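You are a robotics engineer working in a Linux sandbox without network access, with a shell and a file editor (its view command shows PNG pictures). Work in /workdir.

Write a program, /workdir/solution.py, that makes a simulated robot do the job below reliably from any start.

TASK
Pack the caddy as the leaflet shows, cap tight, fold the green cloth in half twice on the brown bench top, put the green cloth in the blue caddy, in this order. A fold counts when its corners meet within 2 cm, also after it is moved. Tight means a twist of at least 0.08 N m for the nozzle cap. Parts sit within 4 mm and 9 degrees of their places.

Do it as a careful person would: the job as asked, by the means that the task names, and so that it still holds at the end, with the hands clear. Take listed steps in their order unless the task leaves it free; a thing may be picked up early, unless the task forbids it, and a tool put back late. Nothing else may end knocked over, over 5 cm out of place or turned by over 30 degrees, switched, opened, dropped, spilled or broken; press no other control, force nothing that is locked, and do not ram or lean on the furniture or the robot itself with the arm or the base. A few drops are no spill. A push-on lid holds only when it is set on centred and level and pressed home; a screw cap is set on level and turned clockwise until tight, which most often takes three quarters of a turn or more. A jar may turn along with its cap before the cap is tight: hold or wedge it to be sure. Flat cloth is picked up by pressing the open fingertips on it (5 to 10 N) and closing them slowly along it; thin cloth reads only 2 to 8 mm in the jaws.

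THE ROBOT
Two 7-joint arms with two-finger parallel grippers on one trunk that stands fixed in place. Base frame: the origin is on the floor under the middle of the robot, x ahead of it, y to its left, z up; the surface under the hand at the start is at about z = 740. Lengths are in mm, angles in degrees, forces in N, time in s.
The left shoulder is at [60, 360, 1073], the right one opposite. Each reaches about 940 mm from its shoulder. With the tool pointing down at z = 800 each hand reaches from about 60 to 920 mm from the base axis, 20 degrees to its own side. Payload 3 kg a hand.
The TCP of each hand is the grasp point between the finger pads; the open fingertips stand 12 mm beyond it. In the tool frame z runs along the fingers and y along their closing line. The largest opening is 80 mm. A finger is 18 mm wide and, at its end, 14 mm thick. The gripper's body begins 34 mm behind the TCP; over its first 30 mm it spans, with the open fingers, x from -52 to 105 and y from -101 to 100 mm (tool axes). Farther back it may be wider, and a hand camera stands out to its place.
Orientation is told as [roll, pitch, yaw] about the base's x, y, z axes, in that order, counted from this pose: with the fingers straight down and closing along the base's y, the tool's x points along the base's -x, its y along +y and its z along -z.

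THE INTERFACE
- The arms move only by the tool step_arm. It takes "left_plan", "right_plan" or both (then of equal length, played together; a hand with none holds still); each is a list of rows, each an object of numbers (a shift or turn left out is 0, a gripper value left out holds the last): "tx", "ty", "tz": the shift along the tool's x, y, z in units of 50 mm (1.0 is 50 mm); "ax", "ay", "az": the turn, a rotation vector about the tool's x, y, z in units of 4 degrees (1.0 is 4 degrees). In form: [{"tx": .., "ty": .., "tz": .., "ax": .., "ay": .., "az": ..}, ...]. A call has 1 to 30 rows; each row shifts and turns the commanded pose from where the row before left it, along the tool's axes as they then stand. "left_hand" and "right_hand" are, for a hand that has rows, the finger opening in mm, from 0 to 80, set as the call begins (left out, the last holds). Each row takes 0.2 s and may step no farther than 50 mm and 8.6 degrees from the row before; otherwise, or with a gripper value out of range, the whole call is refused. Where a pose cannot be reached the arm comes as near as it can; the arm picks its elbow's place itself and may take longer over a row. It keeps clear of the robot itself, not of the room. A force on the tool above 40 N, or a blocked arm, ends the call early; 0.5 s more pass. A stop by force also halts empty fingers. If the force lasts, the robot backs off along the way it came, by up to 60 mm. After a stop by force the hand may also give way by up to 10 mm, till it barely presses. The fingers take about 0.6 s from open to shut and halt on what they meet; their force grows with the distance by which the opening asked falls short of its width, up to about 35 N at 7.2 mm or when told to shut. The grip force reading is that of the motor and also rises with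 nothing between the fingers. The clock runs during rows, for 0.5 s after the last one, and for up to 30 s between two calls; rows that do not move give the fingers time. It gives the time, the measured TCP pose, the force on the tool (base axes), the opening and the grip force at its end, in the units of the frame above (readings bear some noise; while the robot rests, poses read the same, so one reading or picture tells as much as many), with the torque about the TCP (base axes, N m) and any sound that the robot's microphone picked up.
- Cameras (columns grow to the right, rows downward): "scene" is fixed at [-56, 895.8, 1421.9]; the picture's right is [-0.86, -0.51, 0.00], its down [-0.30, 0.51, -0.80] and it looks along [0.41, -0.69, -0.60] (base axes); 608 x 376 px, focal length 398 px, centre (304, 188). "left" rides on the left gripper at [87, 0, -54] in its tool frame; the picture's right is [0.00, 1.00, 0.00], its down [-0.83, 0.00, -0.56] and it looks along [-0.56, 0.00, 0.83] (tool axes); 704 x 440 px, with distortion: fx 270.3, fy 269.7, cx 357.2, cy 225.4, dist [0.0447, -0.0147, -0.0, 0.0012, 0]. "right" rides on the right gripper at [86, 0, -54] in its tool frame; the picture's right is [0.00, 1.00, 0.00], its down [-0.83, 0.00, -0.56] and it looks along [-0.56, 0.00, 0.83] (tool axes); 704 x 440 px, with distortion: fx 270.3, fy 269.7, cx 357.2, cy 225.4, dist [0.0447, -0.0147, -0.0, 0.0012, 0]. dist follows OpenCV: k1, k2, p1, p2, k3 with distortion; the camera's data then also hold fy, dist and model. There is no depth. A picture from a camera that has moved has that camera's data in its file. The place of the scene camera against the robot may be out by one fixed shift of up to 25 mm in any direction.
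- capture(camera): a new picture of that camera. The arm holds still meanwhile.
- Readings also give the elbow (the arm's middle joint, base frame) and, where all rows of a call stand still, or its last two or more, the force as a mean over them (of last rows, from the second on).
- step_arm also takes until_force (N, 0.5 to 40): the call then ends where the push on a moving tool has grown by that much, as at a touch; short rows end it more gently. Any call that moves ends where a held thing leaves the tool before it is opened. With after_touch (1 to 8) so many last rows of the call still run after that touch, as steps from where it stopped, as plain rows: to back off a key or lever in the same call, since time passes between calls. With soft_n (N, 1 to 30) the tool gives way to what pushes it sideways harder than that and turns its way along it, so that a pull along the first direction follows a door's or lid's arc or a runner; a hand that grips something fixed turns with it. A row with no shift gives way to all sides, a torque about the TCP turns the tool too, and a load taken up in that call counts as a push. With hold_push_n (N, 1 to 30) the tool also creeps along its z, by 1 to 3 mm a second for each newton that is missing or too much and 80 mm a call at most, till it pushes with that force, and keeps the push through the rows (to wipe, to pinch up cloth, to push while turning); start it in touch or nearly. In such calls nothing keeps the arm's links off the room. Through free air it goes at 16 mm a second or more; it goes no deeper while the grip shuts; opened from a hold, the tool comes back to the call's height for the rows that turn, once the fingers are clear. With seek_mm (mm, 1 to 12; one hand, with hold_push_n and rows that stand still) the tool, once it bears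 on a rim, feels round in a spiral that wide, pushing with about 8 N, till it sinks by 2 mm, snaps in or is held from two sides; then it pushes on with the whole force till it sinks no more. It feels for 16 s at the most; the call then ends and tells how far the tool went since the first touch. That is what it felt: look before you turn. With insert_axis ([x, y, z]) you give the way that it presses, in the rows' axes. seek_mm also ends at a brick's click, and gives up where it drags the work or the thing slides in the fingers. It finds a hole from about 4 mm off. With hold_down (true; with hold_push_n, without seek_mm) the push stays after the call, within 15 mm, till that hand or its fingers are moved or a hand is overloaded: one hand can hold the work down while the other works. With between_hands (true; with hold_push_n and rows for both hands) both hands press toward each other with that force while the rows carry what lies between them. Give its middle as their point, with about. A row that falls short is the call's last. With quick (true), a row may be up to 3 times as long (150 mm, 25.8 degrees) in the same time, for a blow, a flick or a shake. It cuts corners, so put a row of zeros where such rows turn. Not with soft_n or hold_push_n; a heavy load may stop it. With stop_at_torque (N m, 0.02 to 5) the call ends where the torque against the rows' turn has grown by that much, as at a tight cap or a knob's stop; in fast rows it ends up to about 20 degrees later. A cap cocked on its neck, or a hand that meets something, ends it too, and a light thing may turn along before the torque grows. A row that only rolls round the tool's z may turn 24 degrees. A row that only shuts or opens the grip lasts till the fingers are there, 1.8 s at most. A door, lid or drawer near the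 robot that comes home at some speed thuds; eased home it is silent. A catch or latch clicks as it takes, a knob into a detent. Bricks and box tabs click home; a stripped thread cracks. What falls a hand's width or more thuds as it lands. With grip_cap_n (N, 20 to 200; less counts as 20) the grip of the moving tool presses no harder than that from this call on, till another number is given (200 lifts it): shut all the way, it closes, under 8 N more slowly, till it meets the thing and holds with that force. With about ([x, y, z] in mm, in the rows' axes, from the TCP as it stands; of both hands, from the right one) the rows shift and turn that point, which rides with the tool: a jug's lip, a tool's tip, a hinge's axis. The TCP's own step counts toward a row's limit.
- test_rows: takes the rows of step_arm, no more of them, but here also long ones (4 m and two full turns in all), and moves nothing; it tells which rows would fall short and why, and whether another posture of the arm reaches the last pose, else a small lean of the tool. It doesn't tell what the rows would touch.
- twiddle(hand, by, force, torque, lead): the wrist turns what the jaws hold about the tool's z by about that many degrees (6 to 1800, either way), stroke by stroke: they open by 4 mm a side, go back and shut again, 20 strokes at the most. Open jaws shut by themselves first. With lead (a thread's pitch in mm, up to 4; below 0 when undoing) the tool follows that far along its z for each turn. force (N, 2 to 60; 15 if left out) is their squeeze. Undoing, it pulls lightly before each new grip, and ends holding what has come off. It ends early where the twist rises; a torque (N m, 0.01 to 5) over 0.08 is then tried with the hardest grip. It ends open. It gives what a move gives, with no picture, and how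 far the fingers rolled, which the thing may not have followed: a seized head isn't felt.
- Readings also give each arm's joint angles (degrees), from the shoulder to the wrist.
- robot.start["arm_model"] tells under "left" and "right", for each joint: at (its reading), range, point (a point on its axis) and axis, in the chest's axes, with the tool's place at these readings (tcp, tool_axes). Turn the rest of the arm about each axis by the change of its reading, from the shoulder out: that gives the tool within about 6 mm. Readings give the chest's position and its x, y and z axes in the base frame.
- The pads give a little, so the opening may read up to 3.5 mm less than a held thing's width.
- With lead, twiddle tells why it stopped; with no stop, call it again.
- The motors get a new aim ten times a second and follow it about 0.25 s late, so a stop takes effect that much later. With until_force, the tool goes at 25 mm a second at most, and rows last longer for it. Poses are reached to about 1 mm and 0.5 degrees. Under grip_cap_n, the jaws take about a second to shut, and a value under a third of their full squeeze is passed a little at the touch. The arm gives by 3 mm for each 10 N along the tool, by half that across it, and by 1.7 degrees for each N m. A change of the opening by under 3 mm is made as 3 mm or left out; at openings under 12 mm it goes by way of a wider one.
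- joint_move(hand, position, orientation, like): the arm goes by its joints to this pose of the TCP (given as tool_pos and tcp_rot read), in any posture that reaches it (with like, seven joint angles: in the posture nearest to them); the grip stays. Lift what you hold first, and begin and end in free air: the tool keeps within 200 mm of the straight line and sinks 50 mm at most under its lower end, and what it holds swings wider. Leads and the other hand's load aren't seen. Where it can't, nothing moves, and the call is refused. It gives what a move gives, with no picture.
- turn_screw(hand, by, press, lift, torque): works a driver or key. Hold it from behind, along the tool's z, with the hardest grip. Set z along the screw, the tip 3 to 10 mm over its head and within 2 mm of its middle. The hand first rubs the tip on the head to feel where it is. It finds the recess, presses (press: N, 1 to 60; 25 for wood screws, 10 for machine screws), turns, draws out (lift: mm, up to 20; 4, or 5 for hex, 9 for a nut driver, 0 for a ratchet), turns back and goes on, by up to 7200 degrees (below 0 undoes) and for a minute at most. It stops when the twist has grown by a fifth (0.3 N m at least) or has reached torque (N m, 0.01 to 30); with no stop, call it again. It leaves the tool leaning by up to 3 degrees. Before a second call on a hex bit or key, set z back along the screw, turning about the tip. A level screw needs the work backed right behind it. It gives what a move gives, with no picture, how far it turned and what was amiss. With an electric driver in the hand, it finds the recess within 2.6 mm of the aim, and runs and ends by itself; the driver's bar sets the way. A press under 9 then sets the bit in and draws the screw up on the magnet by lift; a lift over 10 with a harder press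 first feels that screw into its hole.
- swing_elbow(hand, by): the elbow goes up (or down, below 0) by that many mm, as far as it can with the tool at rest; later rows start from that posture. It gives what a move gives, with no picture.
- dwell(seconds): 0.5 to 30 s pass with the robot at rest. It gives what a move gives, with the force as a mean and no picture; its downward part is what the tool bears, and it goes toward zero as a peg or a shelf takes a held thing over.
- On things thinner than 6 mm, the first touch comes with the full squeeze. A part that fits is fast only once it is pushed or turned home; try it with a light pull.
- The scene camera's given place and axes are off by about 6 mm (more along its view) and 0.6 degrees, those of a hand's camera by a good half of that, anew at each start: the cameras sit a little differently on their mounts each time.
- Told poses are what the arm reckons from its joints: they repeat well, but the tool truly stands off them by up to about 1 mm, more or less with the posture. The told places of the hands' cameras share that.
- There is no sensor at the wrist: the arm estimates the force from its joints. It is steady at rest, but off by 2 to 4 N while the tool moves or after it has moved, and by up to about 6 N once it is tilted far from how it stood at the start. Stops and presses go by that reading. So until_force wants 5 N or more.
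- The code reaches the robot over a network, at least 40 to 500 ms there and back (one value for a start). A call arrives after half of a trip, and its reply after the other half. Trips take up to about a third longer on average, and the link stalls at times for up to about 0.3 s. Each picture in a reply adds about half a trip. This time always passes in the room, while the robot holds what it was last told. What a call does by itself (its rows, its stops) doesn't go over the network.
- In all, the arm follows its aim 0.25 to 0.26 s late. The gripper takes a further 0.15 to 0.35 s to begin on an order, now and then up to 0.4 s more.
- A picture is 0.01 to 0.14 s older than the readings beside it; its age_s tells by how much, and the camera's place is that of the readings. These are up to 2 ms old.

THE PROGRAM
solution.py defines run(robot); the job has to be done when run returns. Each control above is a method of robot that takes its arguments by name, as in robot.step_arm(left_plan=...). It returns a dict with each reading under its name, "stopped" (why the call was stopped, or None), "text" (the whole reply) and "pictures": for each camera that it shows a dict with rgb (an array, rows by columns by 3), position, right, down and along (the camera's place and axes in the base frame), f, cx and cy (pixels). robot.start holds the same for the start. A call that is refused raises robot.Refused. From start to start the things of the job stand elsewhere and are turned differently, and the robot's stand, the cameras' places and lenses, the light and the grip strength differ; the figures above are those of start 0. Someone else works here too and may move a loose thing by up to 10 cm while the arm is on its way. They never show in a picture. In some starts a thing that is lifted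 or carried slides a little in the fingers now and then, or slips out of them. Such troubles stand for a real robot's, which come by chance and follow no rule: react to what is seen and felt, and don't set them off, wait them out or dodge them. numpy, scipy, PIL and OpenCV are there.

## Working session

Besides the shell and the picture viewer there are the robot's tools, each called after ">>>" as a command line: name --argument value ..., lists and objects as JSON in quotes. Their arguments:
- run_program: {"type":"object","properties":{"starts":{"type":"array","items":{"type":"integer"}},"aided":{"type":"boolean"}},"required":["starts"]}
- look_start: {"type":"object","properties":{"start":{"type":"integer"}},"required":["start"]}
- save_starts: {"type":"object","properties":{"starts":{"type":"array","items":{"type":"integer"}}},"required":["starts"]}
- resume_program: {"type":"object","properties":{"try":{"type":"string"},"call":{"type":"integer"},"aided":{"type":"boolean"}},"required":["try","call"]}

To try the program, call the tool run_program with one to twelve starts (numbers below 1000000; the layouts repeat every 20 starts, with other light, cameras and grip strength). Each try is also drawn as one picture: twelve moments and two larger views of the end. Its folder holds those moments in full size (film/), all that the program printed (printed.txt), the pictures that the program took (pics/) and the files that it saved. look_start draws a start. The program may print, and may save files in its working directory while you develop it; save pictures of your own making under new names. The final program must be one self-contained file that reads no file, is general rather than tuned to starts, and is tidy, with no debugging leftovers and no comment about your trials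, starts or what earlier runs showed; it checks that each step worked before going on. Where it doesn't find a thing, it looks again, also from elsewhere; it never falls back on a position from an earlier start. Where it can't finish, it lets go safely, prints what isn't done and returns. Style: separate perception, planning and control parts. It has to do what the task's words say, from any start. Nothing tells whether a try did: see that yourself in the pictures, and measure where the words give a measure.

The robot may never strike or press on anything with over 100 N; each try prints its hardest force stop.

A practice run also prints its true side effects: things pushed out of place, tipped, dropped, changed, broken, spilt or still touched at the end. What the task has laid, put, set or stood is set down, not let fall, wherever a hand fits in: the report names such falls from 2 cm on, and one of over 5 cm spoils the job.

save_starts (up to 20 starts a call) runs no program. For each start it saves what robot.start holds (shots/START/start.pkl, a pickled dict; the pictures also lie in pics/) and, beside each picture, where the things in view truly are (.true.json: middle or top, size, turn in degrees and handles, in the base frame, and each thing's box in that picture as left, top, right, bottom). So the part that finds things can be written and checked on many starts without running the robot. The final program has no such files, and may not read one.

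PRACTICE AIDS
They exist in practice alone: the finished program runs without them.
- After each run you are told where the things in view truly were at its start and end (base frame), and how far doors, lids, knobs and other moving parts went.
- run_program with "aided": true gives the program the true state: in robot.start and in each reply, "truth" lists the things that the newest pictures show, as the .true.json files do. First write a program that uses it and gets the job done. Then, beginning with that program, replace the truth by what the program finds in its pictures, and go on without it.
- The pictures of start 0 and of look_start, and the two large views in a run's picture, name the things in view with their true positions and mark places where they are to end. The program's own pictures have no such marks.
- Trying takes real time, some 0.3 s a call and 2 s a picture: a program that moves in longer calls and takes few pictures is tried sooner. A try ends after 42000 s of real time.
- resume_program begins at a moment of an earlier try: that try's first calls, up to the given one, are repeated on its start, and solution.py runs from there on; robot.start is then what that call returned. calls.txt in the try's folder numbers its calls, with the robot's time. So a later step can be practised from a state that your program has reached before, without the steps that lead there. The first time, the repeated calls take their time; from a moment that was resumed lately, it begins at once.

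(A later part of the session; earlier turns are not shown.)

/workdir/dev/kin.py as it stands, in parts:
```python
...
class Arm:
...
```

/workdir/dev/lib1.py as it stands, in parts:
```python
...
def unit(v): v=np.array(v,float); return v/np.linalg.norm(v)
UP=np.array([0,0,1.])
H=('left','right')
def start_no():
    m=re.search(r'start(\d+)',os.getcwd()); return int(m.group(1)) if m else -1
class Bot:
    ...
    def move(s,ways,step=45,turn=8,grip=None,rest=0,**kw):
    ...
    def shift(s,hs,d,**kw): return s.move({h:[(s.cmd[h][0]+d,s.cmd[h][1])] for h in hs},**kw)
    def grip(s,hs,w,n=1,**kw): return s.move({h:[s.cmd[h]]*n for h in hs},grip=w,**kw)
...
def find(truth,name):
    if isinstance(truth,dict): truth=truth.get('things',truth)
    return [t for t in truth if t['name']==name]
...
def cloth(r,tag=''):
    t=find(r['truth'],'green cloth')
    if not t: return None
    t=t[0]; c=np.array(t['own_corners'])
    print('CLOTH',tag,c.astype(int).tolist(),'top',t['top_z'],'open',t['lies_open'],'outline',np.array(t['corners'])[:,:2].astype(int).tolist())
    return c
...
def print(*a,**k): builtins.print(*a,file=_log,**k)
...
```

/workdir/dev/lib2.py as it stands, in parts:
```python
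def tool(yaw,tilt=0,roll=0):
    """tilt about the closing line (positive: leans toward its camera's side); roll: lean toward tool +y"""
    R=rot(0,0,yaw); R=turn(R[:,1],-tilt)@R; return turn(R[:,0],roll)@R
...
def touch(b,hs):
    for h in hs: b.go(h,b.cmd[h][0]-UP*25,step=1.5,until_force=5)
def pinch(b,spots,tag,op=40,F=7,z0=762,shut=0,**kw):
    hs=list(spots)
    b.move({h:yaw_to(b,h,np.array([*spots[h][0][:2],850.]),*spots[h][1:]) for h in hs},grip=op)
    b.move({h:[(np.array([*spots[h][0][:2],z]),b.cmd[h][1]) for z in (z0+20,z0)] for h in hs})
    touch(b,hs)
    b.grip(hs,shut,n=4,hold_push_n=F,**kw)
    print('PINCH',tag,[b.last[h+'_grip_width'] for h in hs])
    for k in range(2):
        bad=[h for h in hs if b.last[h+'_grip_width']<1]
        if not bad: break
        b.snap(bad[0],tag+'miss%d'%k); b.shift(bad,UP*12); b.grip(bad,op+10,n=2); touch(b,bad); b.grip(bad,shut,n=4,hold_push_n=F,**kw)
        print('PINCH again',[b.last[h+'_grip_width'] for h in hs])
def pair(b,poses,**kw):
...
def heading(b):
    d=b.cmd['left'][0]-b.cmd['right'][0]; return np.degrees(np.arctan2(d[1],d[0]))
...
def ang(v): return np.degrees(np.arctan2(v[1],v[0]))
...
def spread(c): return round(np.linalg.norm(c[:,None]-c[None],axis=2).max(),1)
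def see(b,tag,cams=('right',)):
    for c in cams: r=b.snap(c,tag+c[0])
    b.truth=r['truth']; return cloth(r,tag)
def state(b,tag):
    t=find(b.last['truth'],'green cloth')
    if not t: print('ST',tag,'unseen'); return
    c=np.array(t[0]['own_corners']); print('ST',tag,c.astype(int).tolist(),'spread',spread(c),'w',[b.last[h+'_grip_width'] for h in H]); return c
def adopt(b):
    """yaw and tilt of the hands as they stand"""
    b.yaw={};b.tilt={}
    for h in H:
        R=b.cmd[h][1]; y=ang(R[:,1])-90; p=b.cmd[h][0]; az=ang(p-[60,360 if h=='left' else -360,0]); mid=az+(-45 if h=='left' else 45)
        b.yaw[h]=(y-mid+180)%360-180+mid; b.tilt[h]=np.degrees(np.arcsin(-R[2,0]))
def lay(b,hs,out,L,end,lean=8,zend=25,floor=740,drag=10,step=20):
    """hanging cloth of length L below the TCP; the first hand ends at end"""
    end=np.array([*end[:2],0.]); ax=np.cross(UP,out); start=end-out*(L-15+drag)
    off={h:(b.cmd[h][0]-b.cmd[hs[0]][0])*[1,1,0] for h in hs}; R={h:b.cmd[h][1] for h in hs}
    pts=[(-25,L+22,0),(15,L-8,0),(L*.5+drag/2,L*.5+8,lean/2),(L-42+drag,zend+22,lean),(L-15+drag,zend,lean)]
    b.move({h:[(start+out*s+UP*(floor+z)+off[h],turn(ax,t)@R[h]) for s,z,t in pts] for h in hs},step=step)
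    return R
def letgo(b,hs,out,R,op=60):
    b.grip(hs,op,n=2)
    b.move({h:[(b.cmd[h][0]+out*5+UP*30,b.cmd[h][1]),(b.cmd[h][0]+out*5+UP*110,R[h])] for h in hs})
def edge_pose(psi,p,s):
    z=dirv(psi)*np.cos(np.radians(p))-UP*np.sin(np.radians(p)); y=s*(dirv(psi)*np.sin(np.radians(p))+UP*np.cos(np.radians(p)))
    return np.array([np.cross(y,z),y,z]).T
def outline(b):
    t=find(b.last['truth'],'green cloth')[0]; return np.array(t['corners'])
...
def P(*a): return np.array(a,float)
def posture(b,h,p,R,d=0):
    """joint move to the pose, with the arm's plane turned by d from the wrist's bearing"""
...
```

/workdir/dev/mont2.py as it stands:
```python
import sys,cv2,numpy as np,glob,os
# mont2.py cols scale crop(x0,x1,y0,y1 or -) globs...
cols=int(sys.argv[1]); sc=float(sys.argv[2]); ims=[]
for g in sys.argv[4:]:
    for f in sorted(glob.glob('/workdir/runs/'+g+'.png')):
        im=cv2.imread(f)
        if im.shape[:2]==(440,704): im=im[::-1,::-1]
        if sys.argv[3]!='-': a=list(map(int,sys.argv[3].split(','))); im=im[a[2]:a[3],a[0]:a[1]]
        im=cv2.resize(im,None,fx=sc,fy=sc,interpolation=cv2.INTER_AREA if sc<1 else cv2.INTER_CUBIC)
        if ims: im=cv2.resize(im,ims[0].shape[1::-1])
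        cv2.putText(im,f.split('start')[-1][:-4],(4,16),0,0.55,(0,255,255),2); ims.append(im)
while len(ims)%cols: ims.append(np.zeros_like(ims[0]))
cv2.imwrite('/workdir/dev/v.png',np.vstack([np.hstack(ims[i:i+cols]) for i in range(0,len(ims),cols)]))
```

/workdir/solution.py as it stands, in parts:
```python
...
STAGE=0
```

>>> run_program --starts '[14]' --aided true

```text
start 14: the program ran to its end; ended at 11 s after 49 calls; force stops 0; side effects: none; picture: runs/026_start14/film.png
truly, at the start (base frame, mm): square bottle middle [821.0, -323.0, 795.0], turned -71.0 degrees; round brush middle [653.0, -370.0, 808.0], turned -90.0 degrees; flat pencil middle [607.0, -370.0, 806.0], turned -90.0 degrees; clamp pad middle [641.0, -409.0, 770.0], turned 3.0 degrees; clamp pad middle [469.0, -349.0, 770.0], turned 117.0 degrees; nozzle cap middle [748.0, -378.0, 755.0], turned -21.0 degrees; green cloth middle [668.0, 198.0, 741.0], its own corners [[478.0, 382.0, 741.0], [449.0, 62.0, 741.0], [850.0, 21.0, 741.0], [879.0, 342.0, 741.0]], 100% lying open; brown bench top top [795.0, 35.0, 740.0], turned -90.0 degrees; blue caddy top [620.0, -125.0, 746.0], turned -90.0 degrees; blue caddy middle [620.0, -160.0, 761.0], turned -90.0 degrees; green rib middle [571.0, -472.0, 761.0], turned -90.0 degrees; black rib middle [566.0, -509.0, 761.0], turned -90.0 degrees; red rib middle [576.0, -546.0, 761.0], turned -90.0 degrees; tip block middle [762.0, -491.0, 760.0], turned -90.0 degrees; blue rib middle [569.0, -583.0, 761.0], turned -90.0 degrees; white rib middle [564.0, -620.0, 761.0], turned -90.0 degrees
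truly, at the end (base frame, mm): square bottle middle [821.0, -323.0, 795.0], turned -71.0 degrees; round brush middle [653.0, -370.0, 808.0], turned -90.0 degrees; flat pencil middle [607.0, -370.0, 806.0], turned -90.0 degrees; clamp pad middle [641.0, -409.0, 770.0], turned 3.0 degrees; clamp pad middle [469.0, -349.0, 770.0], turned 117.0 degrees; nozzle cap middle [748.0, -378.0, 755.0], turned -21.0 degrees; green cloth middle [668.0, 198.0, 741.0], its own corners [[478.0, 382.0, 741.0], [449.0, 62.0, 741.0], [850.0, 21.0, 741.0], [879.0, 342.0, 741.0]], 100% lying open; brown bench top top [795.0, 35.0, 740.0], turned -90.0 degrees; blue caddy top [620.0, -125.0, 746.0], turned -90.0 degrees; iron weight middle [555.0, 575.0, 770.0], turned -90.0 degrees; blue caddy middle [620.0, -160.0, 761.0], turned -90.0 degrees; star knob middle [655.0, 580.0, 750.0], turned -90.0 degrees; green rib middle [571.0, -472.0, 761.0], turned -90.0 degrees; upright c-clamp middle [771.0, 548.0, 793.0], turned -90.0 degrees; black rib middle [566.0, -509.0, 761.0], turned -90.0 degrees; clamp screw middle [787.0, 548.0, 831.0], turned -90.0 degrees
```

```bash
cd /workdir; d=$(ls -d runs/* | tail -1); cut -c1-260 $d/log.txt
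```

```text
like [ 22 -16   0 148   0  49  22]
t 1.3 (3) r [449.9, -200.1, 1000.7] [0.0, -0.3, -0.1] e [-0.1 -0.1  0.7] F [-0.5, -1.8, 0.4] w 80.1 0.0 q [ 22 -16   0 148   0  48  22]
like [ 42   8 -79 151  50  67 -68]
t 4.4 (9) l [379.7, 480.3, 879.8] [-45.2, -0.2, 8.1] e [-0.3  0.3 -0.2] F [0.2, -2.0, 0.4] w 80.1 0.0 q [ 38   6 -75 151  50  66 -67]
T 45 245 250 ['left hand would fall short: row 1, 2, 3, 4, 5, 6, 7, 8 (row 1: joint 4 at its end (1 is at the shoulder); short by 5.0 mm and 0.0 degrees; another posture of the arm reaches the last pose)']
T 45 245 290 ['left hand would fall short: row 2, 3, 4, 5, 6, 7, 8 (row 2: joint 4 at its end (1 is at the shoulder); short by 48.0 mm and 0.0 degrees; another posture of the arm reaches the last pose)']
T 45 245 330 ['left hand would fall short: row 2, 3, 4, 5, 6, 7 (row 2: joint 4 at its end (1 is at the shoulder); short by 9.0 mm and 0.0 degrees; another posture of the arm reaches the last pose)']
T 45 245 370 ["left hand would fall short: row 4, 5, 6, 7, 8, 9, 10 (row 4: the arm would meet the robot's body; short by 57.0 mm and 0.0 degrees; another posture of the arm reaches the last pose)"]
T 45 245 410 ["left hand would fall short: row 4, 5, 6, 7, 8, 9 (row 4: the arm would meet the robot's body; short by 16.0 mm and 0.0 degrees; another posture of the arm reaches the last pose)"]
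T 45 295 250 ['left hand would fall short: row 2 (row 2: joint 4 at its end (1 is at the shoulder); short by 36.0 mm and 0.0 degrees; another posture of the arm reaches the last pose)']
T 45 295 290 ['every row is in reach']
T 45 295 330 ['every row is in reach']
T 45 295 370 ['every row is in reach']
T 45 295 410 ['every row is in reach']
T 45 345 250 ['every row is in reach']
T 45 345 290 ['every row is in reach']
T 45 345 330 ['every row is in reach']
T 45 345 370 ['every row is in reach']
T 45 345 410 ['every row is in reach']
like [  44  -80 -103  149  -38   64   -1]
t 8.4 (29) l [380.0, 479.9, 879.8] [-54.9, -0.2, 8.0] e [ 0.  -0.1 -0.2] F [0.9, 0.2, 0.1] w 80.1 0.0 q [  45  -78 -103  149  -36   63   -3]
T 55 245 250 ['left hand would fall short: row 2, 3, 4, 5, 6, 7, 8 (row 2: joint 4 at its end (1 is at the shoulder); short by 53.0 mm and 0.0 degrees; another posture of the arm reaches the last pose)']
T 55 245 290 ["left hand would fall short: row 2, 3, 4, 5, 6, 7, 8 (row 2: the arm would meet the robot's body; short by 25.0 mm and 0.0 degrees; another posture of the arm reaches the last pose)"]
T 55 245 330 ["left hand would fall short: row 2, 3, 4, 5, 6, 7, 8 (row 2: the arm would meet the robot's body; short by 4.0 mm and 0.0 degrees; another posture of the arm reaches the last pose)"]
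T 55 245 370 ["left hand would fall short: row 4, 5, 6, 7, 8, 9, 10 (row 4: the arm would meet the robot's body; short by 49.0 mm and 0.0 degrees; another posture of the arm reaches the last pose)"]
T 55 245 410 ["left hand would fall short: row 4, 5, 6, 7, 8, 9, 10 (row 4: the arm would meet the robot's body; short by 8.0 mm and 0.0 degrees; another posture of the arm reaches the last pose)"]
T 55 295 250 ["left hand would fall short: row 3 (row 3: the arm would meet the robot's body; short by 48.0 mm and 0.0 degrees; another posture of the arm reaches the last pose)"]
T 55 295 290 ['every row is in reach']
T 55 295 330 ['every row is in reach']
T 55 295 370 ['every row is in reach']
T 55 295 410 ['every row is in reach']
T 55 345 250 ['every row is in reach']
T 55 345 290 ['every row is in reach']
T 55 345 330 ['every row is in reach']
T 55 345 370 ['every row is in reach']
T 55 345 410 ['every row is in reach']
like [  46  -77 -105  147  -29   64   -8]
t 10.4 (47) l [380.5, 479.8, 880.0] [-62.1, -0.2, 7.9] e [ 0.5 -0.2  0. ] F [1.5, 0.2, -0.1] w 80.1 0.2 q [  46  -78 -105  147  -30   64   -8]
T 62 245 250 ['left hand would fall short: row 2, 3, 4, 5, 6, 7, 8, 9 (row 2: joint 4 at its end (1 is at the shoulder); short by 46.0 mm and 0.0 degrees; another posture of the arm reaches the last pose)']
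T 62 245 290 ["left hand would fall short: row 2, 3, 4, 5, 6, 7, 8 (row 2: the arm would meet the robot's body; short by 27.0 mm and 0.0 degrees; another posture of the arm reaches the last pose)"]
T 62 245 330 ["left hand would fall short: row 2, 3, 4, 5, 6, 7, 8, 9, 10 (row 2: the arm would meet the robot's body; short by 7.0 mm and 0.0 degrees; another posture of the arm reaches the last pose)"]
T 62 245 370 ["left hand would fall short: row 4, 5, 6, 7, 8, 9, 10 (row 4: the arm would meet the robot's body; short by 43.0 mm and 0.0 degrees; another posture of the arm reaches the last pose)"]
T 62 245 410 ["left hand would fall short: row 5, 6, 7, 8, 9 (row 5: the arm would meet the robot's body; short by 25.0 mm and 27.0 degrees; another posture of the arm reaches the last pose)"]
T 62 295 250 ["left hand would fall short: row 3, 4, 5 (row 3: the arm would meet the robot's body; short by 59.0 mm and 0.0 degrees; another posture of the arm reaches the last pose)"]
T 62 295 290 ['every row is in reach']
T 62 295 330 ['every row is in reach']
T 62 295 370 ['every row is in reach']
T 62 295 410 ['every row is in reach']
T 62 345 250 ['every row is in reach']
T 62 345 290 ['every row is in reach']
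T 62 345 330 ['every row is in reach']
T 62 345 370 ['every row is in reach']
T 62 345 410 ['every row is in reach']
```

```bash
cd /workdir
cat > dev/e22.py <<'E'
SG={'right':1,'left':-1}
def slerp(R,Q,t): return R@Rot.from_rotvec(Rot.from_matrix(R.T@Q).as_rotvec()*t).as_matrix()
def flat(v): return np.array(v,float)*[1,1,0]
def unroll(c,edge):
    c=np.array(c,float); 
    if c[2]<738: c[0]=edge-np.hypot(edge-c[0],741-c[2])
    return flat(c)
def slide(b,s,e,T):
    v=flat(s)-[60,-360,0]; r=np.linalg.norm(v); az=ang(v); t=float(np.clip((r-750)*.35,0,32)); y0=az+(180 if T<-45 else 0)
    if abs(T)<=45 and t==0: y0=-T
    R=lambda k: tool(y0+T*k,(-t if T<-45 else min(t,20))*max(0,1-k*1.5))
    if np.linalg.norm(flat(b.cmd['right'][0]-s))>80 or abs(T)>45: posture(b,'right',P(s[0],s[1],850),R(0),-15)
    b.move({'right':[(P(s[0],s[1],800),R(0)),(P(s[0],s[1],766),R(0))]},grip=72)
    touch(b,['right']); z=b.cmd['right'][0][2]
    b.move({'right':[b.cmd['right']]*2+[(P(*(s+(e-s)*k/6)[:2],z),R(k/6)) for k in range(1,7)]},step=14,hold_push_n=6)
    b.shift(['right'],UP*80)
def to_edge(b,get,edge,yl,tag,over=28):
    for k in range(4):
        r,l=get(); W=np.linalg.norm(l-r); T=(90-ang(l-r)+180)%360-180; u=unit(l-r)
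        print('EDGE',tag,r-[edge,0,0],l-[edge,yl,0],round(T,1))
        if max(abs(r[0]-edge+over),abs(l[0]-edge+over))<6 and abs(l[1]-yl)<25: return
        if k==3: return
        if abs(l[1]-yl)<20 and abs(T)<10: yl=l[1]
        inw=np.cross(u,UP); ins=over+(22 if abs(T)<45 else 40); a=W/2 if edge>260 else 55
        slide(b,r+u*a+inw*ins,P(edge-over+ins,yl-W+a,0),T); see(b,tag+str(k))
def clamp2(b,r,l,edge,tag,z=747,deep=15):
    y={'right':r[1],'left':l[1]}; R={h:edge_pose(82*SG[h],45,SG[h]) for h in H}; x=edge-16
    posture(b,'right',P(max(x,330),y['right']-70,850),R['right'],-15)
    posture(b,'left',P(max(x,380),max(y['left']+70,480),880),R['left'],0)
    b.move({h:[(P(x,y[h]-SG[h]*60,815),R[h]),(P(x,y[h]-SG[h]*50,z-4),R[h])] for h in H},grip=72)
    see(b,tag+'0',H)
    b.move({h:[(P(x,y[h]+SG[h]*deep,z-4),R[h]),(P(x,y[h]+SG[h]*deep,z),R[h])] for h in H},step=20); b.grip(H,0,n=4)
    print('CLAMP',[b.last[h+'_grip_width'] for h in H]); see(b,tag+'1',H)
    return R
def peel(b,R,R1):
    p0={h:b.cmd[h][0] for h in H}
    b.move({h:[(p0[h]+[dx,0,dz],slerp(R[h],R1[h],k)) for dx,dz,k in [(5,20,.3),(16,45,.65),(38,75,1),(90,110,1),(150,122,1)]] for h in H},step=20)
def fold(b,R,getfar,tag,back=20):
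    R1={h:tool(-90*SG[h],-45) for h in H}; peel(b,R,R1); see(b,tag+'0',H); far=getfar()
    p0={h:b.cmd[h][0] for h in H}; u=unit(far['left']-far['right']); inw=np.cross(u,UP); th=ang(u)-90
    p1={h:far[h]+u*SG[h]*15-inw*back+UP*764 for h in H}; R1={h:tool(-90*SG[h]+th,-45) for h in H}
    b.move({h:[(flat(p0[h]+(p1[h]-p0[h])*s)+UP*(p1[h][2]+(p0[h][2]-p1[h][2])*z),R1[h]) for s,z in [(.35,.85),(.75,.35),(1,0)]] for h in H},step=20,rest=1)
    see(b,tag+'1',H); b.grip(H,50,n=2)
    b.move({h:[(b.cmd[h][0]-R1[h][:,2]*45,R1[h]),(b.cmd[h][0]-R1[h][:,2]*60+UP*80-inw*40,R1[h])] for h in H})
    return see(b,tag+'2',H)
def run(robot):
    b=Bot(robot); adopt(b); n=start_no()//20; b.arm={h:Arm(robot.start,h) for h in H}
    cx,cy=[(420,-60),(570,-110),(570,-110),(520,-110),(470,-160),(520,-160),(520,-60),(470,-210),(520,-110),(520,-210),(570,-210),(570,-210),(470,-110),(570,-160),(620,-160),(570,-60),(470,-110),(520,-210),(470,-110),(520,-160)][start_no()%20]
    edge=cx-175; yl=max(cy+470,455 if edge<270 else 330 if edge<320 else 260)
    own=lambda: np.array(find(b.last['truth'],'green cloth')[0]['own_corners'])
    park=lambda: posture(b,'left',P(480,560,1000),tool(0))
    if STAGE<1:
        A,B,C,D=cloth(robot.start)
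        o=(A+B+C+D)/4; u=unit(A+D-B-C); th=ang(u); hw=np.linalg.norm(A+D-B-C)/4; S=20
        pinch(b,{'right':(o-u*(hw-S),th),'left':(o+u*(hw-S),th)},'a0',50,8)
        yk=cy+200; xa=min(cx+20,np.sqrt(775**2-(yk+380)**2)-155); p=b.cmd['right'][0]; a=heading(b); L=202
        pair(b,[([min(p[0],xa+215),p[1],740+L+25],a),([xa+215,yk+20,740+L+25],90)],step=30,rest=2)
        out=P(-1,0,0); R=lay(b,H[::-1],out,L,[xa+10,yk+20]); letgo(b,H,out,R)
        A,B,C,D=see(b,'a2'); print('FOLD1',B-C,A-D); park()
    def ends():
        A,B,C,D=own(); K=unroll((B+C)/2,edge); ol=outline(b); u=unit(flat(A+D)/2-K); g=K+np.cross(UP,u)*198
        E=ol[np.argmin(np.linalg.norm(flat(ol)-g,axis=1))]; E=unroll(E,edge) if np.linalg.norm(flat(E)-g)<30 else g
        return K,E
    def far():
        A,B,C,D=own(); K2=flat(A+D)/2; ol=outline(b); E2=flat(ol[np.argmax(ol[:,0]+ol[:,1])]); print('far',K2,E2)
        return {'right':K2,'left':K2+unit(E2-K2)*(b.cmd['left'][0][1]-b.cmd['right'][0][1]+30)}
    if STAGE<2: to_edge(b,ends,edge,yl,'b')
    if STAGE<3:
        see(b,'c'); R=clamp2(b,*ends(),edge,'c'); c=fold(b,R,far,'d'); print('FOLD2',spread(c),(c-c.mean(0))[:,:2].round().tolist()); park()
    st={'u':P(-1,0,0) if STAGE<4 else P(0,1,0)}
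    def side():
        K=unroll(own().mean(0),edge); ol=outline(b); g=K+st['u']*158; N=ol[np.argmin(np.linalg.norm(flat(ol)-g,axis=1))]; st['u']=P(0,1,0)
        return K,unroll(N,edge)
    if STAGE<4: to_edge(b,side,edge,max(yl-70,455 if edge<270 else 330 if edge<320 else 260),'e'); print('spread',spread(own()))
    see(b,'f'); R=clamp2(b,*side(),edge,'f'); print('spread',spread(own()))
    W=b.cmd['left'][0][1]-b.cmd['right'][0][1]; L=192
    R1={'right':tool(-90,-45),'left':tool(90,-45)}; R2={'right':tool(-90,-28),'left':tool(90,-45)}
    peel(b,R,R1); b.shift(H,P(30,0,130),step=25)
    yr=cy+49-W/2
    way=lambda pts:{h:[(P(cx+x,yr+W*(h=='left'),z),R2[h] if k else R1[h]) for x,z,k in pts] for h in H}
    b.move(way([(100,782+L+25,1)]),step=25,rest=2); see(b,'g0',['scene','right'])
    b.move(way([(108,746+L+15,1),(80,746+L-10,1),(10,860,1),(-55,800,1),(-78,774,1)]),step=20,rest=1)
    see(b,'g1',['scene','right']); b.grip(H,40,n=2); b.move({h:[(b.cmd[h][0]-R2[h][:,2]*30,R2[h]),(b.cmd[h][0]-R2[h][:,2]*30+UP*130,R2[h])] for h in H})
    c=see(b,'g2',['scene','right']); print('FINAL',spread(c),(c-[cx,cy+35,0]).tolist())
E
(cat dev/lib1.py dev/kin.py dev/lib2.py dev/e22.py; echo STAGE=0) > solution.py
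```

```text
(no output)
```

>>> run_program --starts '[0,5,7,15]' --aided true

```text
start 0: the program ran to its end; ended at 58 s after 21 calls; force stops 0; side effects: none; picture: runs/027_start0/film.png
truly, at the start (base frame, mm): square bottle middle [741.0, -323.0, 795.0], turned -169.0 degrees; round brush middle [453.0, -270.0, 808.0], turned -90.0 degrees; flat pencil middle [407.0, -270.0, 806.0], turned -90.0 degrees; clamp pad middle [301.0, -324.0, 770.0], turned -11.0 degrees; clamp pad middle [604.0, -280.0, 770.0], turned -74.0 degrees; nozzle cap middle [601.0, -163.0, 755.0], turned -84.0 degrees; green cloth middle [484.0, 323.0, 741.0], its own corners [[299.0, 512.0, 741.0], [262.0, 192.0, 741.0], [662.0, 142.0, 741.0], [698.0, 462.0, 741.0]], 100% lying open; brown bench top top [595.0, 135.0, 740.0], turned -90.0 degrees; blue caddy top [420.0, -25.0, 746.0], turned -90.0 degrees; tip block middle [563.0, -390.0, 760.0], turned -90.0 degrees; root block middle [578.0, -465.0, 757.0], turned -90.0 degrees; green rib middle [371.0, -372.0, 761.0], turned -90.0 degrees; blue caddy middle [420.0, -60.0, 761.0], turned -90.0 degrees; leaflet middle [793.0, -24.0, 873.0], turned -90.0 degrees; black rib middle [366.0, -409.0, 761.0], turned -90.0 degrees; hinge bracket middle [548.0, -520.0, 754.0], turned -90.0 degrees
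truly, at the end (base frame, mm): square bottle middle [741.0, -323.0, 795.0], turned -169.0 degrees; round brush middle [453.0, -270.0, 808.0], turned -90.0 degrees; clamp pad middle [604.0, -280.0, 770.0], turned -74.0 degrees; nozzle cap middle [601.0, -163.0, 755.0], turned -84.0 degrees; green cloth middle [376.0, 357.0, 741.0], its own corners [[542.0, 266.0, 741.0], [223.0, 269.0, 731.0], [219.0, 257.0, 732.0], [537.0, 257.0, 741.0]], 54% lying open; brown bench top top [595.0, 135.0, 740.0], turned -90.0 degrees; blue caddy top [420.0, -25.0, 746.0], turned -90.0 degrees; iron weight middle [355.0, 675.0, 770.0], turned -90.0 degrees; star knob middle [455.0, 680.0, 750.0], turned -90.0 degrees; star knob middle [455.0, 755.0, 750.0], turned -90.0 degrees; upright c-clamp middle [570.0, 648.0, 793.0], turned -90.0 degrees; blue caddy middle [420.0, -60.0, 761.0], turned -90.0 degrees; clamp screw middle [587.0, 648.0, 831.0], turned -90.0 degrees; upright c-clamp middle [570.0, 723.0, 793.0], turned -90.0 degrees; clamp screw middle [587.0, 723.0, 831.0], turned -90.0 degrees; hold-down bar middle [495.0, 843.0, 748.0], turned -90.0 degrees

start 5: the program ran to its end; ended at 69 s after 31 calls; force stops 0; side effects: wk cloth is still touched; picture: runs/027_start5/film.png
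truly, at the start (base frame, mm): square bottle middle [686.0, -365.0, 795.0], turned -167.0 degrees; round brush middle [553.0, -370.0, 808.0], turned -90.0 degrees; flat pencil middle [507.0, -370.0, 806.0], turned -90.0 degrees; clamp pad middle [735.0, -253.0, 770.0], turned 56.0 degrees; clamp pad middle [360.0, -320.0, 770.0], turned -119.0 degrees; nozzle cap middle [609.0, -365.0, 755.0], turned -21.0 degrees; green cloth middle [602.0, 249.0, 741.0], its own corners [[359.0, 354.0, 741.0], [446.0, 45.0, 741.0], [835.0, 148.0, 741.0], [748.0, 458.0, 741.0]], 100% lying open; brown bench top top [695.0, 35.0, 740.0], turned -90.0 degrees; blue caddy top [520.0, -125.0, 746.0], turned -90.0 degrees; blue caddy middle [520.0, -160.0, 761.0], turned -90.0 degrees; green rib middle [471.0, -472.0, 761.0], turned -90.0 degrees; black rib middle [466.0, -509.0, 761.0], turned -90.0 degrees; red rib middle [477.0, -546.0, 761.0], turned -90.0 degrees; blue rib middle [469.0, -583.0, 761.0], turned -90.0 degrees; tip block middle [663.0, -490.0, 760.0], turned -90.0 degrees; white rib middle [464.0, -620.0, 761.0], turned -90.0 degrees
truly, at the end (base frame, mm): square bottle middle [686.0, -365.0, 795.0], turned -167.0 degrees; round brush middle [553.0, -370.0, 808.0], turned -90.0 degrees; flat pencil middle [507.0, -370.0, 806.0], turned -90.0 degrees; clamp pad middle [735.0, -253.0, 770.0], turned 56.0 degrees; clamp pad middle [360.0, -320.0, 770.0], turned -119.0 degrees; nozzle cap middle [609.0, -365.0, 755.0], turned -21.0 degrees; green cloth middle [537.0, 195.0, 757.0], its own corners [[628.0, 106.0, 741.0], [552.0, 120.0, 824.0], [553.0, 122.0, 830.0], [608.0, 91.0, 741.0]], 27% lying open; brown bench top top [695.0, 35.0, 740.0], turned -90.0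 degrees; star knob middle [555.0, 580.0, 750.0], turned -90.0 degrees; iron weight middle [455.0, 575.0, 770.0], turned -90.0 degrees; blue caddy middle [520.0, -160.0, 761.0], turned -90.0 degrees; star knob middle [555.0, 655.0, 750.0], turned -90.0 degrees

start 7: the program ran to its end; ended at 129 s after 58 calls; force stops 0; side effects: none; picture: runs/027_start7/film.png
truly, at the start (base frame, mm): square bottle middle [681.0, -424.0, 795.0], turned -179.0 degrees; round brush middle [503.0, -420.0, 808.0], turned -90.0 degrees; flat pencil middle [457.0, -420.0, 806.0], turned -90.0 degrees; clamp pad middle [312.0, -386.0, 770.0], turned -76.0 degrees; clamp pad middle [664.0, -269.0, 770.0], turned 138.0 degrees; nozzle cap middle [662.0, -332.0, 755.0], turned -161.0 degrees; green cloth middle [566.0, 160.0, 741.0], its own corners [[352.0, 316.0, 741.0], [369.0, -5.0, 741.0], [771.0, 11.0, 741.0], [755.0, 332.0, 741.0]], 100% lying open; brown bench top top [645.0, -15.0, 740.0], turned -90.0 degrees; blue caddy top [470.0, -175.0, 746.0], turned -90.0 degrees; blue caddy middle [470.0, -210.0, 761.0], turned -90.0 degrees; green rib middle [421.0, -522.0, 761.0], turned -90.0 degrees; black rib middle [416.0, -559.0, 761.0], turned -90.0 degrees; red rib middle [427.0, -596.0, 761.0], turned -90.0 degrees; tip block middle [613.0, -540.0, 760.0], turned -90.0 degrees; blue rib middle [419.0, -633.0, 761.0], turned -90.0 degrees; root block middle [628.0, -615.0, 757.0], turned -90.0 degrees
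truly, at the end (base frame, mm): square bottle middle [681.0, -424.0, 795.0], turned -179.0 degrees; round brush middle [503.0, -420.0, 808.0], turned -90.0 degrees; flat pencil middle [457.0, -420.0, 806.0], turned -90.0 degrees; clamp pad middle [312.0, -386.0, 770.0], turned -76.0 degrees; clamp pad middle [664.0, -269.0, 770.0], turned 138.0 degrees; nozzle cap middle [662.0, -332.0, 755.0], turned -161.0 degrees; green cloth middle [366.0, 248.0, 744.0], its own corners [[271.0, 197.0, 709.0], [443.0, 339.0, 741.0], [274.0, 171.0, 700.0], [266.0, 211.0, 695.0]], 28% lying open; blue caddy top [470.0, -175.0, 746.0], turned -90.0 degrees; iron weight middle [405.0, 525.0, 770.0], turned -90.0 degrees; locating dowel middle [361.0, 620.0, 765.0], turned -90.0 degrees; star knob middle [505.0, 530.0, 750.0], turned -90.0 degrees; locating dowel middle [361.0, 665.0, 765.0], turned -90.0 degrees; star knob middle [505.0, 605.0, 750.0], turned -90.0 degrees; upright c-clamp middle [620.0, 498.0, 793.0], turned -90.0 degrees; clamp screw middle [637.0, 498.0, 831.0], turned -90.0 degrees; upright c-clamp middle [620.0, 573.0, 793.0], turned -90.0 degrees

start 15: the program ran to its end; ended at 141 s after 78 calls; force stops 0; side effects: wk cloth is still touched; picture: runs/027_start15/film.png
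truly, at the start (base frame, mm): square bottle middle [729.0, -273.0, 795.0], turned 113.0 degrees; round brush middle [603.0, -270.0, 808.0], turned -90.0 degrees; flat pencil middle [557.0, -270.0, 806.0], turned -90.0 degrees; clamp pad middle [422.0, -254.0, 770.0], turned -122.0 degrees; clamp pad middle [461.0, -320.0, 770.0], turned -52.0 degrees; nozzle cap middle [793.0, -132.0, 755.0], turned 25.0 degrees; green cloth middle [622.0, 318.0, 741.0], its own corners [[439.0, 509.0, 741.0], [398.0, 190.0, 741.0], [797.0, 135.0, 741.0], [838.0, 454.0, 741.0]], 100% lying open; brown bench top top [745.0, 135.0, 740.0], turned -90.0 degrees; blue caddy top [570.0, -25.0, 746.0], turned -90.0 degrees; green rib middle [521.0, -372.0, 761.0], turned -90.0 degrees; blue caddy middle [570.0, -60.0, 761.0], turned -90.0 degrees; black rib middle [516.0, -409.0, 761.0], turned -90.0 degrees; red rib middle [527.0, -446.0, 761.0], turned -90.0 degrees; blue rib middle [519.0, -483.0, 761.0], turned -90.0 degrees; white rib middle [514.0, -520.0, 761.0], turned -90.0 degrees; tip block middle [713.0, -390.0, 760.0], turned -90.0 degrees
truly, at the end (base frame, mm): square bottle middle [729.0, -273.0, 795.0], turned 113.0 degrees; round brush middle [603.0, -270.0, 808.0], turned -90.0 degrees; clamp pad middle [422.0, -254.0, 770.0], turned -122.0 degrees; nozzle cap middle [793.0, -132.0, 755.0], turned 25.0 degrees; green cloth middle [550.0, -33.0, 757.0], its own corners [[454.0, -83.0, 760.0], [498.0, -29.0, 763.0], [508.0, -38.0, 764.0], [472.0, -76.0, 799.0]], 24% lying open; brown bench top top [745.0, 135.0, 740.0], turned -90.0 degrees; blue caddy top [570.0, -25.0, 746.0], turned -90.0 degrees; blue caddy middle [570.0, -60.0, 761.0], turned -90.0 degrees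; green rib middle [521.0, -372.0, 761.0], turned -90.0 degrees; black rib middle [516.0, -409.0, 761.0], turned -90.0 degrees; red rib middle [527.0, -446.0, 761.0], turned -90.0 degrees; tip block middle [713.0, -390.0, 760.0], turned -90.0 degrees; blue rib middle [519.0, -483.0, 761.0], turned -90.0 degrees
```

```bash
cd /workdir; for d in runs/027_*; do echo $d; grep -E "PINCH|FOLD|EDGE|CLAMP|TXT|spread|FINAL|far|Trace|Error" $d/log.txt | cut -c1-220; tail -2 $d/log.txt | cut -c1-220; done
```

```text
runs/027_start0
   STOP stopped in row 9 (right hand): the force on the tool changed by as much as was asked; the commanded pose now lies on the row's line, as far along as t
   STOP stopped in row 8 (left hand): the force on the tool changed by as much as was asked; the commanded pose now lies on the row's line, as far along as th
PINCH a0 [2.5, 2.8]
FOLD1 [-12.   4.  -1.] [-9.  3.  0.]
EDGE b [363. 141.   0.] [ 172. -321.    0.] -92.1
   STOP stopped in row 10 (right hand): the force on the tool changed by as much as was asked; the commanded pose now lies on the row's line, as far along as 
EDGE b [-25.8 263.    0. ] [-32.  -5.   0.] -1.9
   TXT ['right hand out of reach, approached as far as the arm can: row 3 (row 3: joint 6 at its end (1 is at the shoulder); short by 18.0 mm and 0.0 degrees)']
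t 58.2 (370) r [271.3, 199.4, 831.0] [45.0, -0.1, -7.9] e [ 42.3 -13.6  88. ] F [0.5, -0.8, -1.6] w 71.7 0.1 q [ 34  41  34 136   3 -33  58]
   TXT ['right hand out of reach, approached as far as the arm can: row 3 (row 3: joint 6 at its end (1 is at the shoulder); short by 18.0 mm and 0.0 degrees)']
runs/027_start15
   STOP stopped in row 8 (right hand): the force on the tool changed by as much as was asked; the commanded pose now lies on the row's line, as far along as t
   STOP stopped in row 7 (left hand): the force on the tool changed by as much as was asked; the commanded pose now lies on the row's line, as far along as th
PINCH a0 [2.7, 3.1]
FOLD1 [-6.  5. -2.] [-5.  2. -1.]
EDGE b [217.  142.5   0. ] [  24. -276.    0.] -92.5
   STOP stopped in row 10 (right hand): the force on the tool changed by as much as was asked; the commanded pose now lies on the row's line, as far along as 
EDGE b [-21.6 214.5   0. ] [-38.4  -2.    0. ] -5.0
   STOP stopped in row 11 (right hand): the force on the tool changed by as much as was asked; the commanded pose now lies on the row's line, as far along as 
EDGE b [-21.2 206.    0. ] [-41.9  -9.    0. ] -6.1
   STOP stopped in row 10 (right hand): the force on the tool changed by as much as was asked; the commanded pose now lies on the row's line, as far along as 
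EDGE b [-22.5 199.5   0. ] [-43.9  -6.    0. ] -6.3
CLAMP [2.7, 2.3]
far [676. 222.   0.] [648. 409.   0.]
FOLD2 75.5 [[39.0, 12.0], [-31.0, 0.0], [-31.0, -8.0], [24.0, -5.0]]
EDGE e [261.2 222.8   0. ] [ 149. -154.    0.] -108.1
   STOP stopped in row 8 (right hand): the force on the tool changed by as much as was asked; the commanded pose now lies on the row's line, as far along as t
EDGE e [-25.8 226.    0. ] [-35.9   2.    0. ] -5.0
   STOP stopped in row 6 (right hand): the force on the tool changed by as much as was asked; the commanded pose now lies on the row's line, as far along as t
EDGE e [-27.8 226.    0. ] [-33.   0.   0.] -2.5
spread 77.1
CLAMP [5.5, 7.8]
spread 51.9
   TXT ["left hand out of reach, approached as far as the arm can: row 1 (row 1: the arm can't take that pose from this posture; short by 0.0 mm and 3.0 degrees)"]
t 140.6 (1220) r [489.9, -59.6, 773.7] [-0.6, 26.2, -90.4] e [-4.  -0.7 -6.1] F [0.6, -1.6, 2.3] w 40.2 0.1 q [ 37  29  -2 130  76  23  54]
   TXT ["left hand out of reach, approached as far as the arm can: row 1 (row 1: the arm can't take that pose from this posture; short by 0.0 mm and 3.0 degrees)"]
runs/027_start5
   STOP stopped in row 9 (right hand): the force on the tool changed by as much as was asked; the commanded pose now lies on the row's line, as far along as t
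   STOP stopped in row 8 (left hand): the force on the tool changed by as much as was asked; the commanded pose now lies on the row's line, as far along as th
PINCH a0 [3.1, 2.8]
FOLD1 [-1.  9. -2.] [-9. 10. -1.]
EDGE b [345.5  42.5   0. ] [ 148. -275.    0.] -92.2
   STOP stopped in row 11 (right hand): the force on the tool changed by as much as was asked; the commanded pose now lies on the row's line, as far along as 
EDGE b [-25.8 111.5   0. ] [-28.6   0.    0. ] -0.8
CLAMP [2.8, 2.8]
far [617.5  98.5   0. ] [620. 288.   0.]
   TXT ['right hand out of reach, approached as far as the arm can: row 6 (row 6: joint 5, 6 at its end (1 is at the shoulder); short by 5.0 mm and 0.0 degrees)']
t 68.7 (492) r [552.0, 119.0, 818.4] [-0.2, 45.3, -90.9] e [-45.7   5.2  54.4] F [-2.5, 2.5, 2.2] w 2.8 22.9 q [  4  74  54  66 164 -33 -61]
   TXT ['right hand out of reach, approached as far as the arm can: row 6 (row 6: joint 5, 6 at its end (1 is at the shoulder); short by 5.0 mm and 0.0 degrees)']
runs/027_start7
   STOP stopped in row 9 (right hand): the force on the tool changed by as much as was asked; the commanded pose now lies on the row's line, as far along as t
   STOP stopped in row 8 (left hand): the force on the tool changed by as much as was asked; the commanded pose now lies on the row's line, as far along as th
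PINCH a0 [3.1, 2.4]
FOLD1 [-17.   6.   0.] [-19.   7.   0.]
EDGE b [382.5  -7.    0. ] [ 192. -344.    0.] -92.1
   STOP stopped in row 11 (right hand): the force on the tool changed by as much as was asked; the commanded pose now lies on the row's line, as far along as 
EDGE b [-23.5 141.    0. ] [-26.   0.   0.] -0.7
CLAMP [2.8, 2.1]
far [566.5 140.    0. ] [572. 332.   0.]
FOLD2 251.3 [[38.0, -33.0], [-138.0, 111.0], [72.0, -27.0], [28.0, -52.0]]
EDGE e [246.5 182.8   0. ] [ 145. -204.    0.] -119.2
   STOP stopped in row 10 (right hand): the force on the tool changed by as much as was asked; the commanded pose now lies on the row's line, as far along as 
EDGE e [-53.  214.5   0. ] [-23.8  -6.    0. ] 14.9
   STOP stopped in row 9 (right hand): the force on the tool changed by as much as was asked; the commanded pose now lies on the row's line, as far along as t
EDGE e [-43.1 224.8   0. ] [-30.6   4.    0. ] 6.5
   STOP stopped in row 9 (right hand): the force on the tool changed by as much as was asked; the commanded pose now lies on the row's line, as far along as t
EDGE e [-34.8 229.8   0. ] [-28.6   5.    0. ] 3.2
spread 241.1
   TXT ['right hand out of reach, approached as far as the arm can: row 3 (row 3: joint 6 at its end (1 is at the shoulder); short by 11.0 mm and 0.0 degrees)']
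t 128.5 (994) r [299.7, 166.6, 830.0] [44.9, 0.2, -8.0] e [ 20.7 -13.2  87. ] F [0.8, 1.4, 0.5] w 72.1 0.1 q [ 21  43  42 139   2 -33  50]
   TXT ['right hand out of reach, approached as far as the arm can: row 3 (row 3: joint 6 at its end (1 is at the shoulder); short by 11.0 mm and 0.0 degrees)']
```

```bash
cd /workdir; grep -E "CLOTH (c|d)" runs/027_start7/log.txt runs/027_start15/log.txt runs/027_start5/log.txt | cut -c1-200; python3 dev/mont2.py 4 0.55 - '027_start7/c1*' '027_start7/d[012]*' '027_start15/c1*' '027_start15/d[012]*'
```

```text
runs/027_start7/log.txt:CLOTH c [[596, 151, 741], [275, 149, 736], [269, 133, 736], [588, 132, 741]] top 756.0 open 0.55 outline [[269, 330], [269, 133], [588, 132], [587, 332]]
runs/027_start7/log.txt:CLOTH c0 [[596, 151, 741], [275, 149, 736], [269, 133, 736], [588, 132, 741]] top 756.0 open 0.55 outline [[269, 330], [269, 133], [588, 132], [587, 332]]
runs/027_start7/log.txt:CLOTH c1 [[577, 151, 741], [278, 163, 711], [255, 162, 749], [567, 131, 741]] top 761.0 open 0.51 outline [[274, 326], [255, 162], [567, 131], [571, 333]]
runs/027_start7/log.txt:CLOTH d0 [[572, 150, 741], [332, 284, 750], [430, 174, 883], [561, 130, 741]] top 883.0 open 0.34 outline [[332, 284], [403, 129], [561, 130], [572, 332]]
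runs/027_start7/log.txt:CLOTH d1 [[579, 151, 741], [418, 277, 793], [548, 173, 781], [569, 131, 741]] top 793.0 open 0.25 outline [[445, 341], [439, 126], [569, 131], [575, 332]]
runs/027_start7/log.txt:CLOTH d2 [[580, 150, 741], [403, 294, 741], [613, 156, 741], [570, 131, 741]] top 785.0 open 0.3 outline [[403, 294], [440, 126], [613, 156], [577, 332]]
runs/027_start15/log.txt:CLOTH c [[694, 239, 741], [375, 203, 734], [372, 196, 735], [689, 232, 741]] top 757.0 open 0.51 outline [[374, 393], [372, 196], [689, 232], [658, 426]]
runs/027_start15/log.txt:CLOTH c0 [[694, 239, 741], [375, 203, 734], [372, 196, 735], [689, 232, 741]] top 757.0 open 0.51 outline [[373, 393], [372, 196], [689, 232], [658, 426]]
runs/027_start15/log.txt:CLOTH c1 [[679, 229, 741], [372, 216, 747], [369, 212, 753], [663, 213, 741]] top 767.0 open 0.48 outline [[368, 370], [369, 212], [679, 229], [653, 409]]
runs/027_start15/log.txt:CLOTH d0 [[684, 230, 741], [529, 221, 873], [530, 216, 878], [668, 214, 741]] top 878.0 open 0.29 outline [[485, 391], [509, 190], [684, 230], [648, 409]]
runs/027_start15/log.txt:CLOTH d1 [[694, 234, 741], [652, 242, 772], [654, 237, 777], [680, 216, 745]] top 777.0 open 0.26 outline [[516, 393], [541, 189], [694, 234], [646, 410]]
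runs/027_start15/log.txt:CLOTH d2 [[695, 235, 741], [625, 223, 757], [625, 215, 761], [680, 218, 741]] top 774.0 open 0.26 outline [[510, 388], [544, 186], [695, 235], [647, 411]]
runs/027_start5/log.txt:CLOTH c [[645, 115, 741], [325, 112, 733], [317, 111, 730], [634, 106, 742]] top 757.0 open 0.53 outline [[321, 310], [317, 111], [645, 115], [632, 302]]
runs/027_start5/log.txt:CLOTH c0 [[645, 115, 741], [325, 112, 733], [317, 111, 730], [634, 106, 742]] top 757.0 open 0.53 outline [[321, 310], [317, 111], [645, 115], [632, 302]]
runs/027_start5/log.txt:CLOTH c1 [[627, 106, 741], [325, 126, 750], [316, 125, 753], [607, 91, 741]] top 766.0 open 0.5 outline [[316, 125], [627, 106], [620, 288], [323, 292]]
runs/027_start5/log.txt:CLOTH d0 [[627, 106, 741], [478, 129, 875], [479, 130, 881], [608, 91, 741]] top 881.0 open 0.3 outline [[450, 297], [452, 91], [627, 106], [620, 288]]
```

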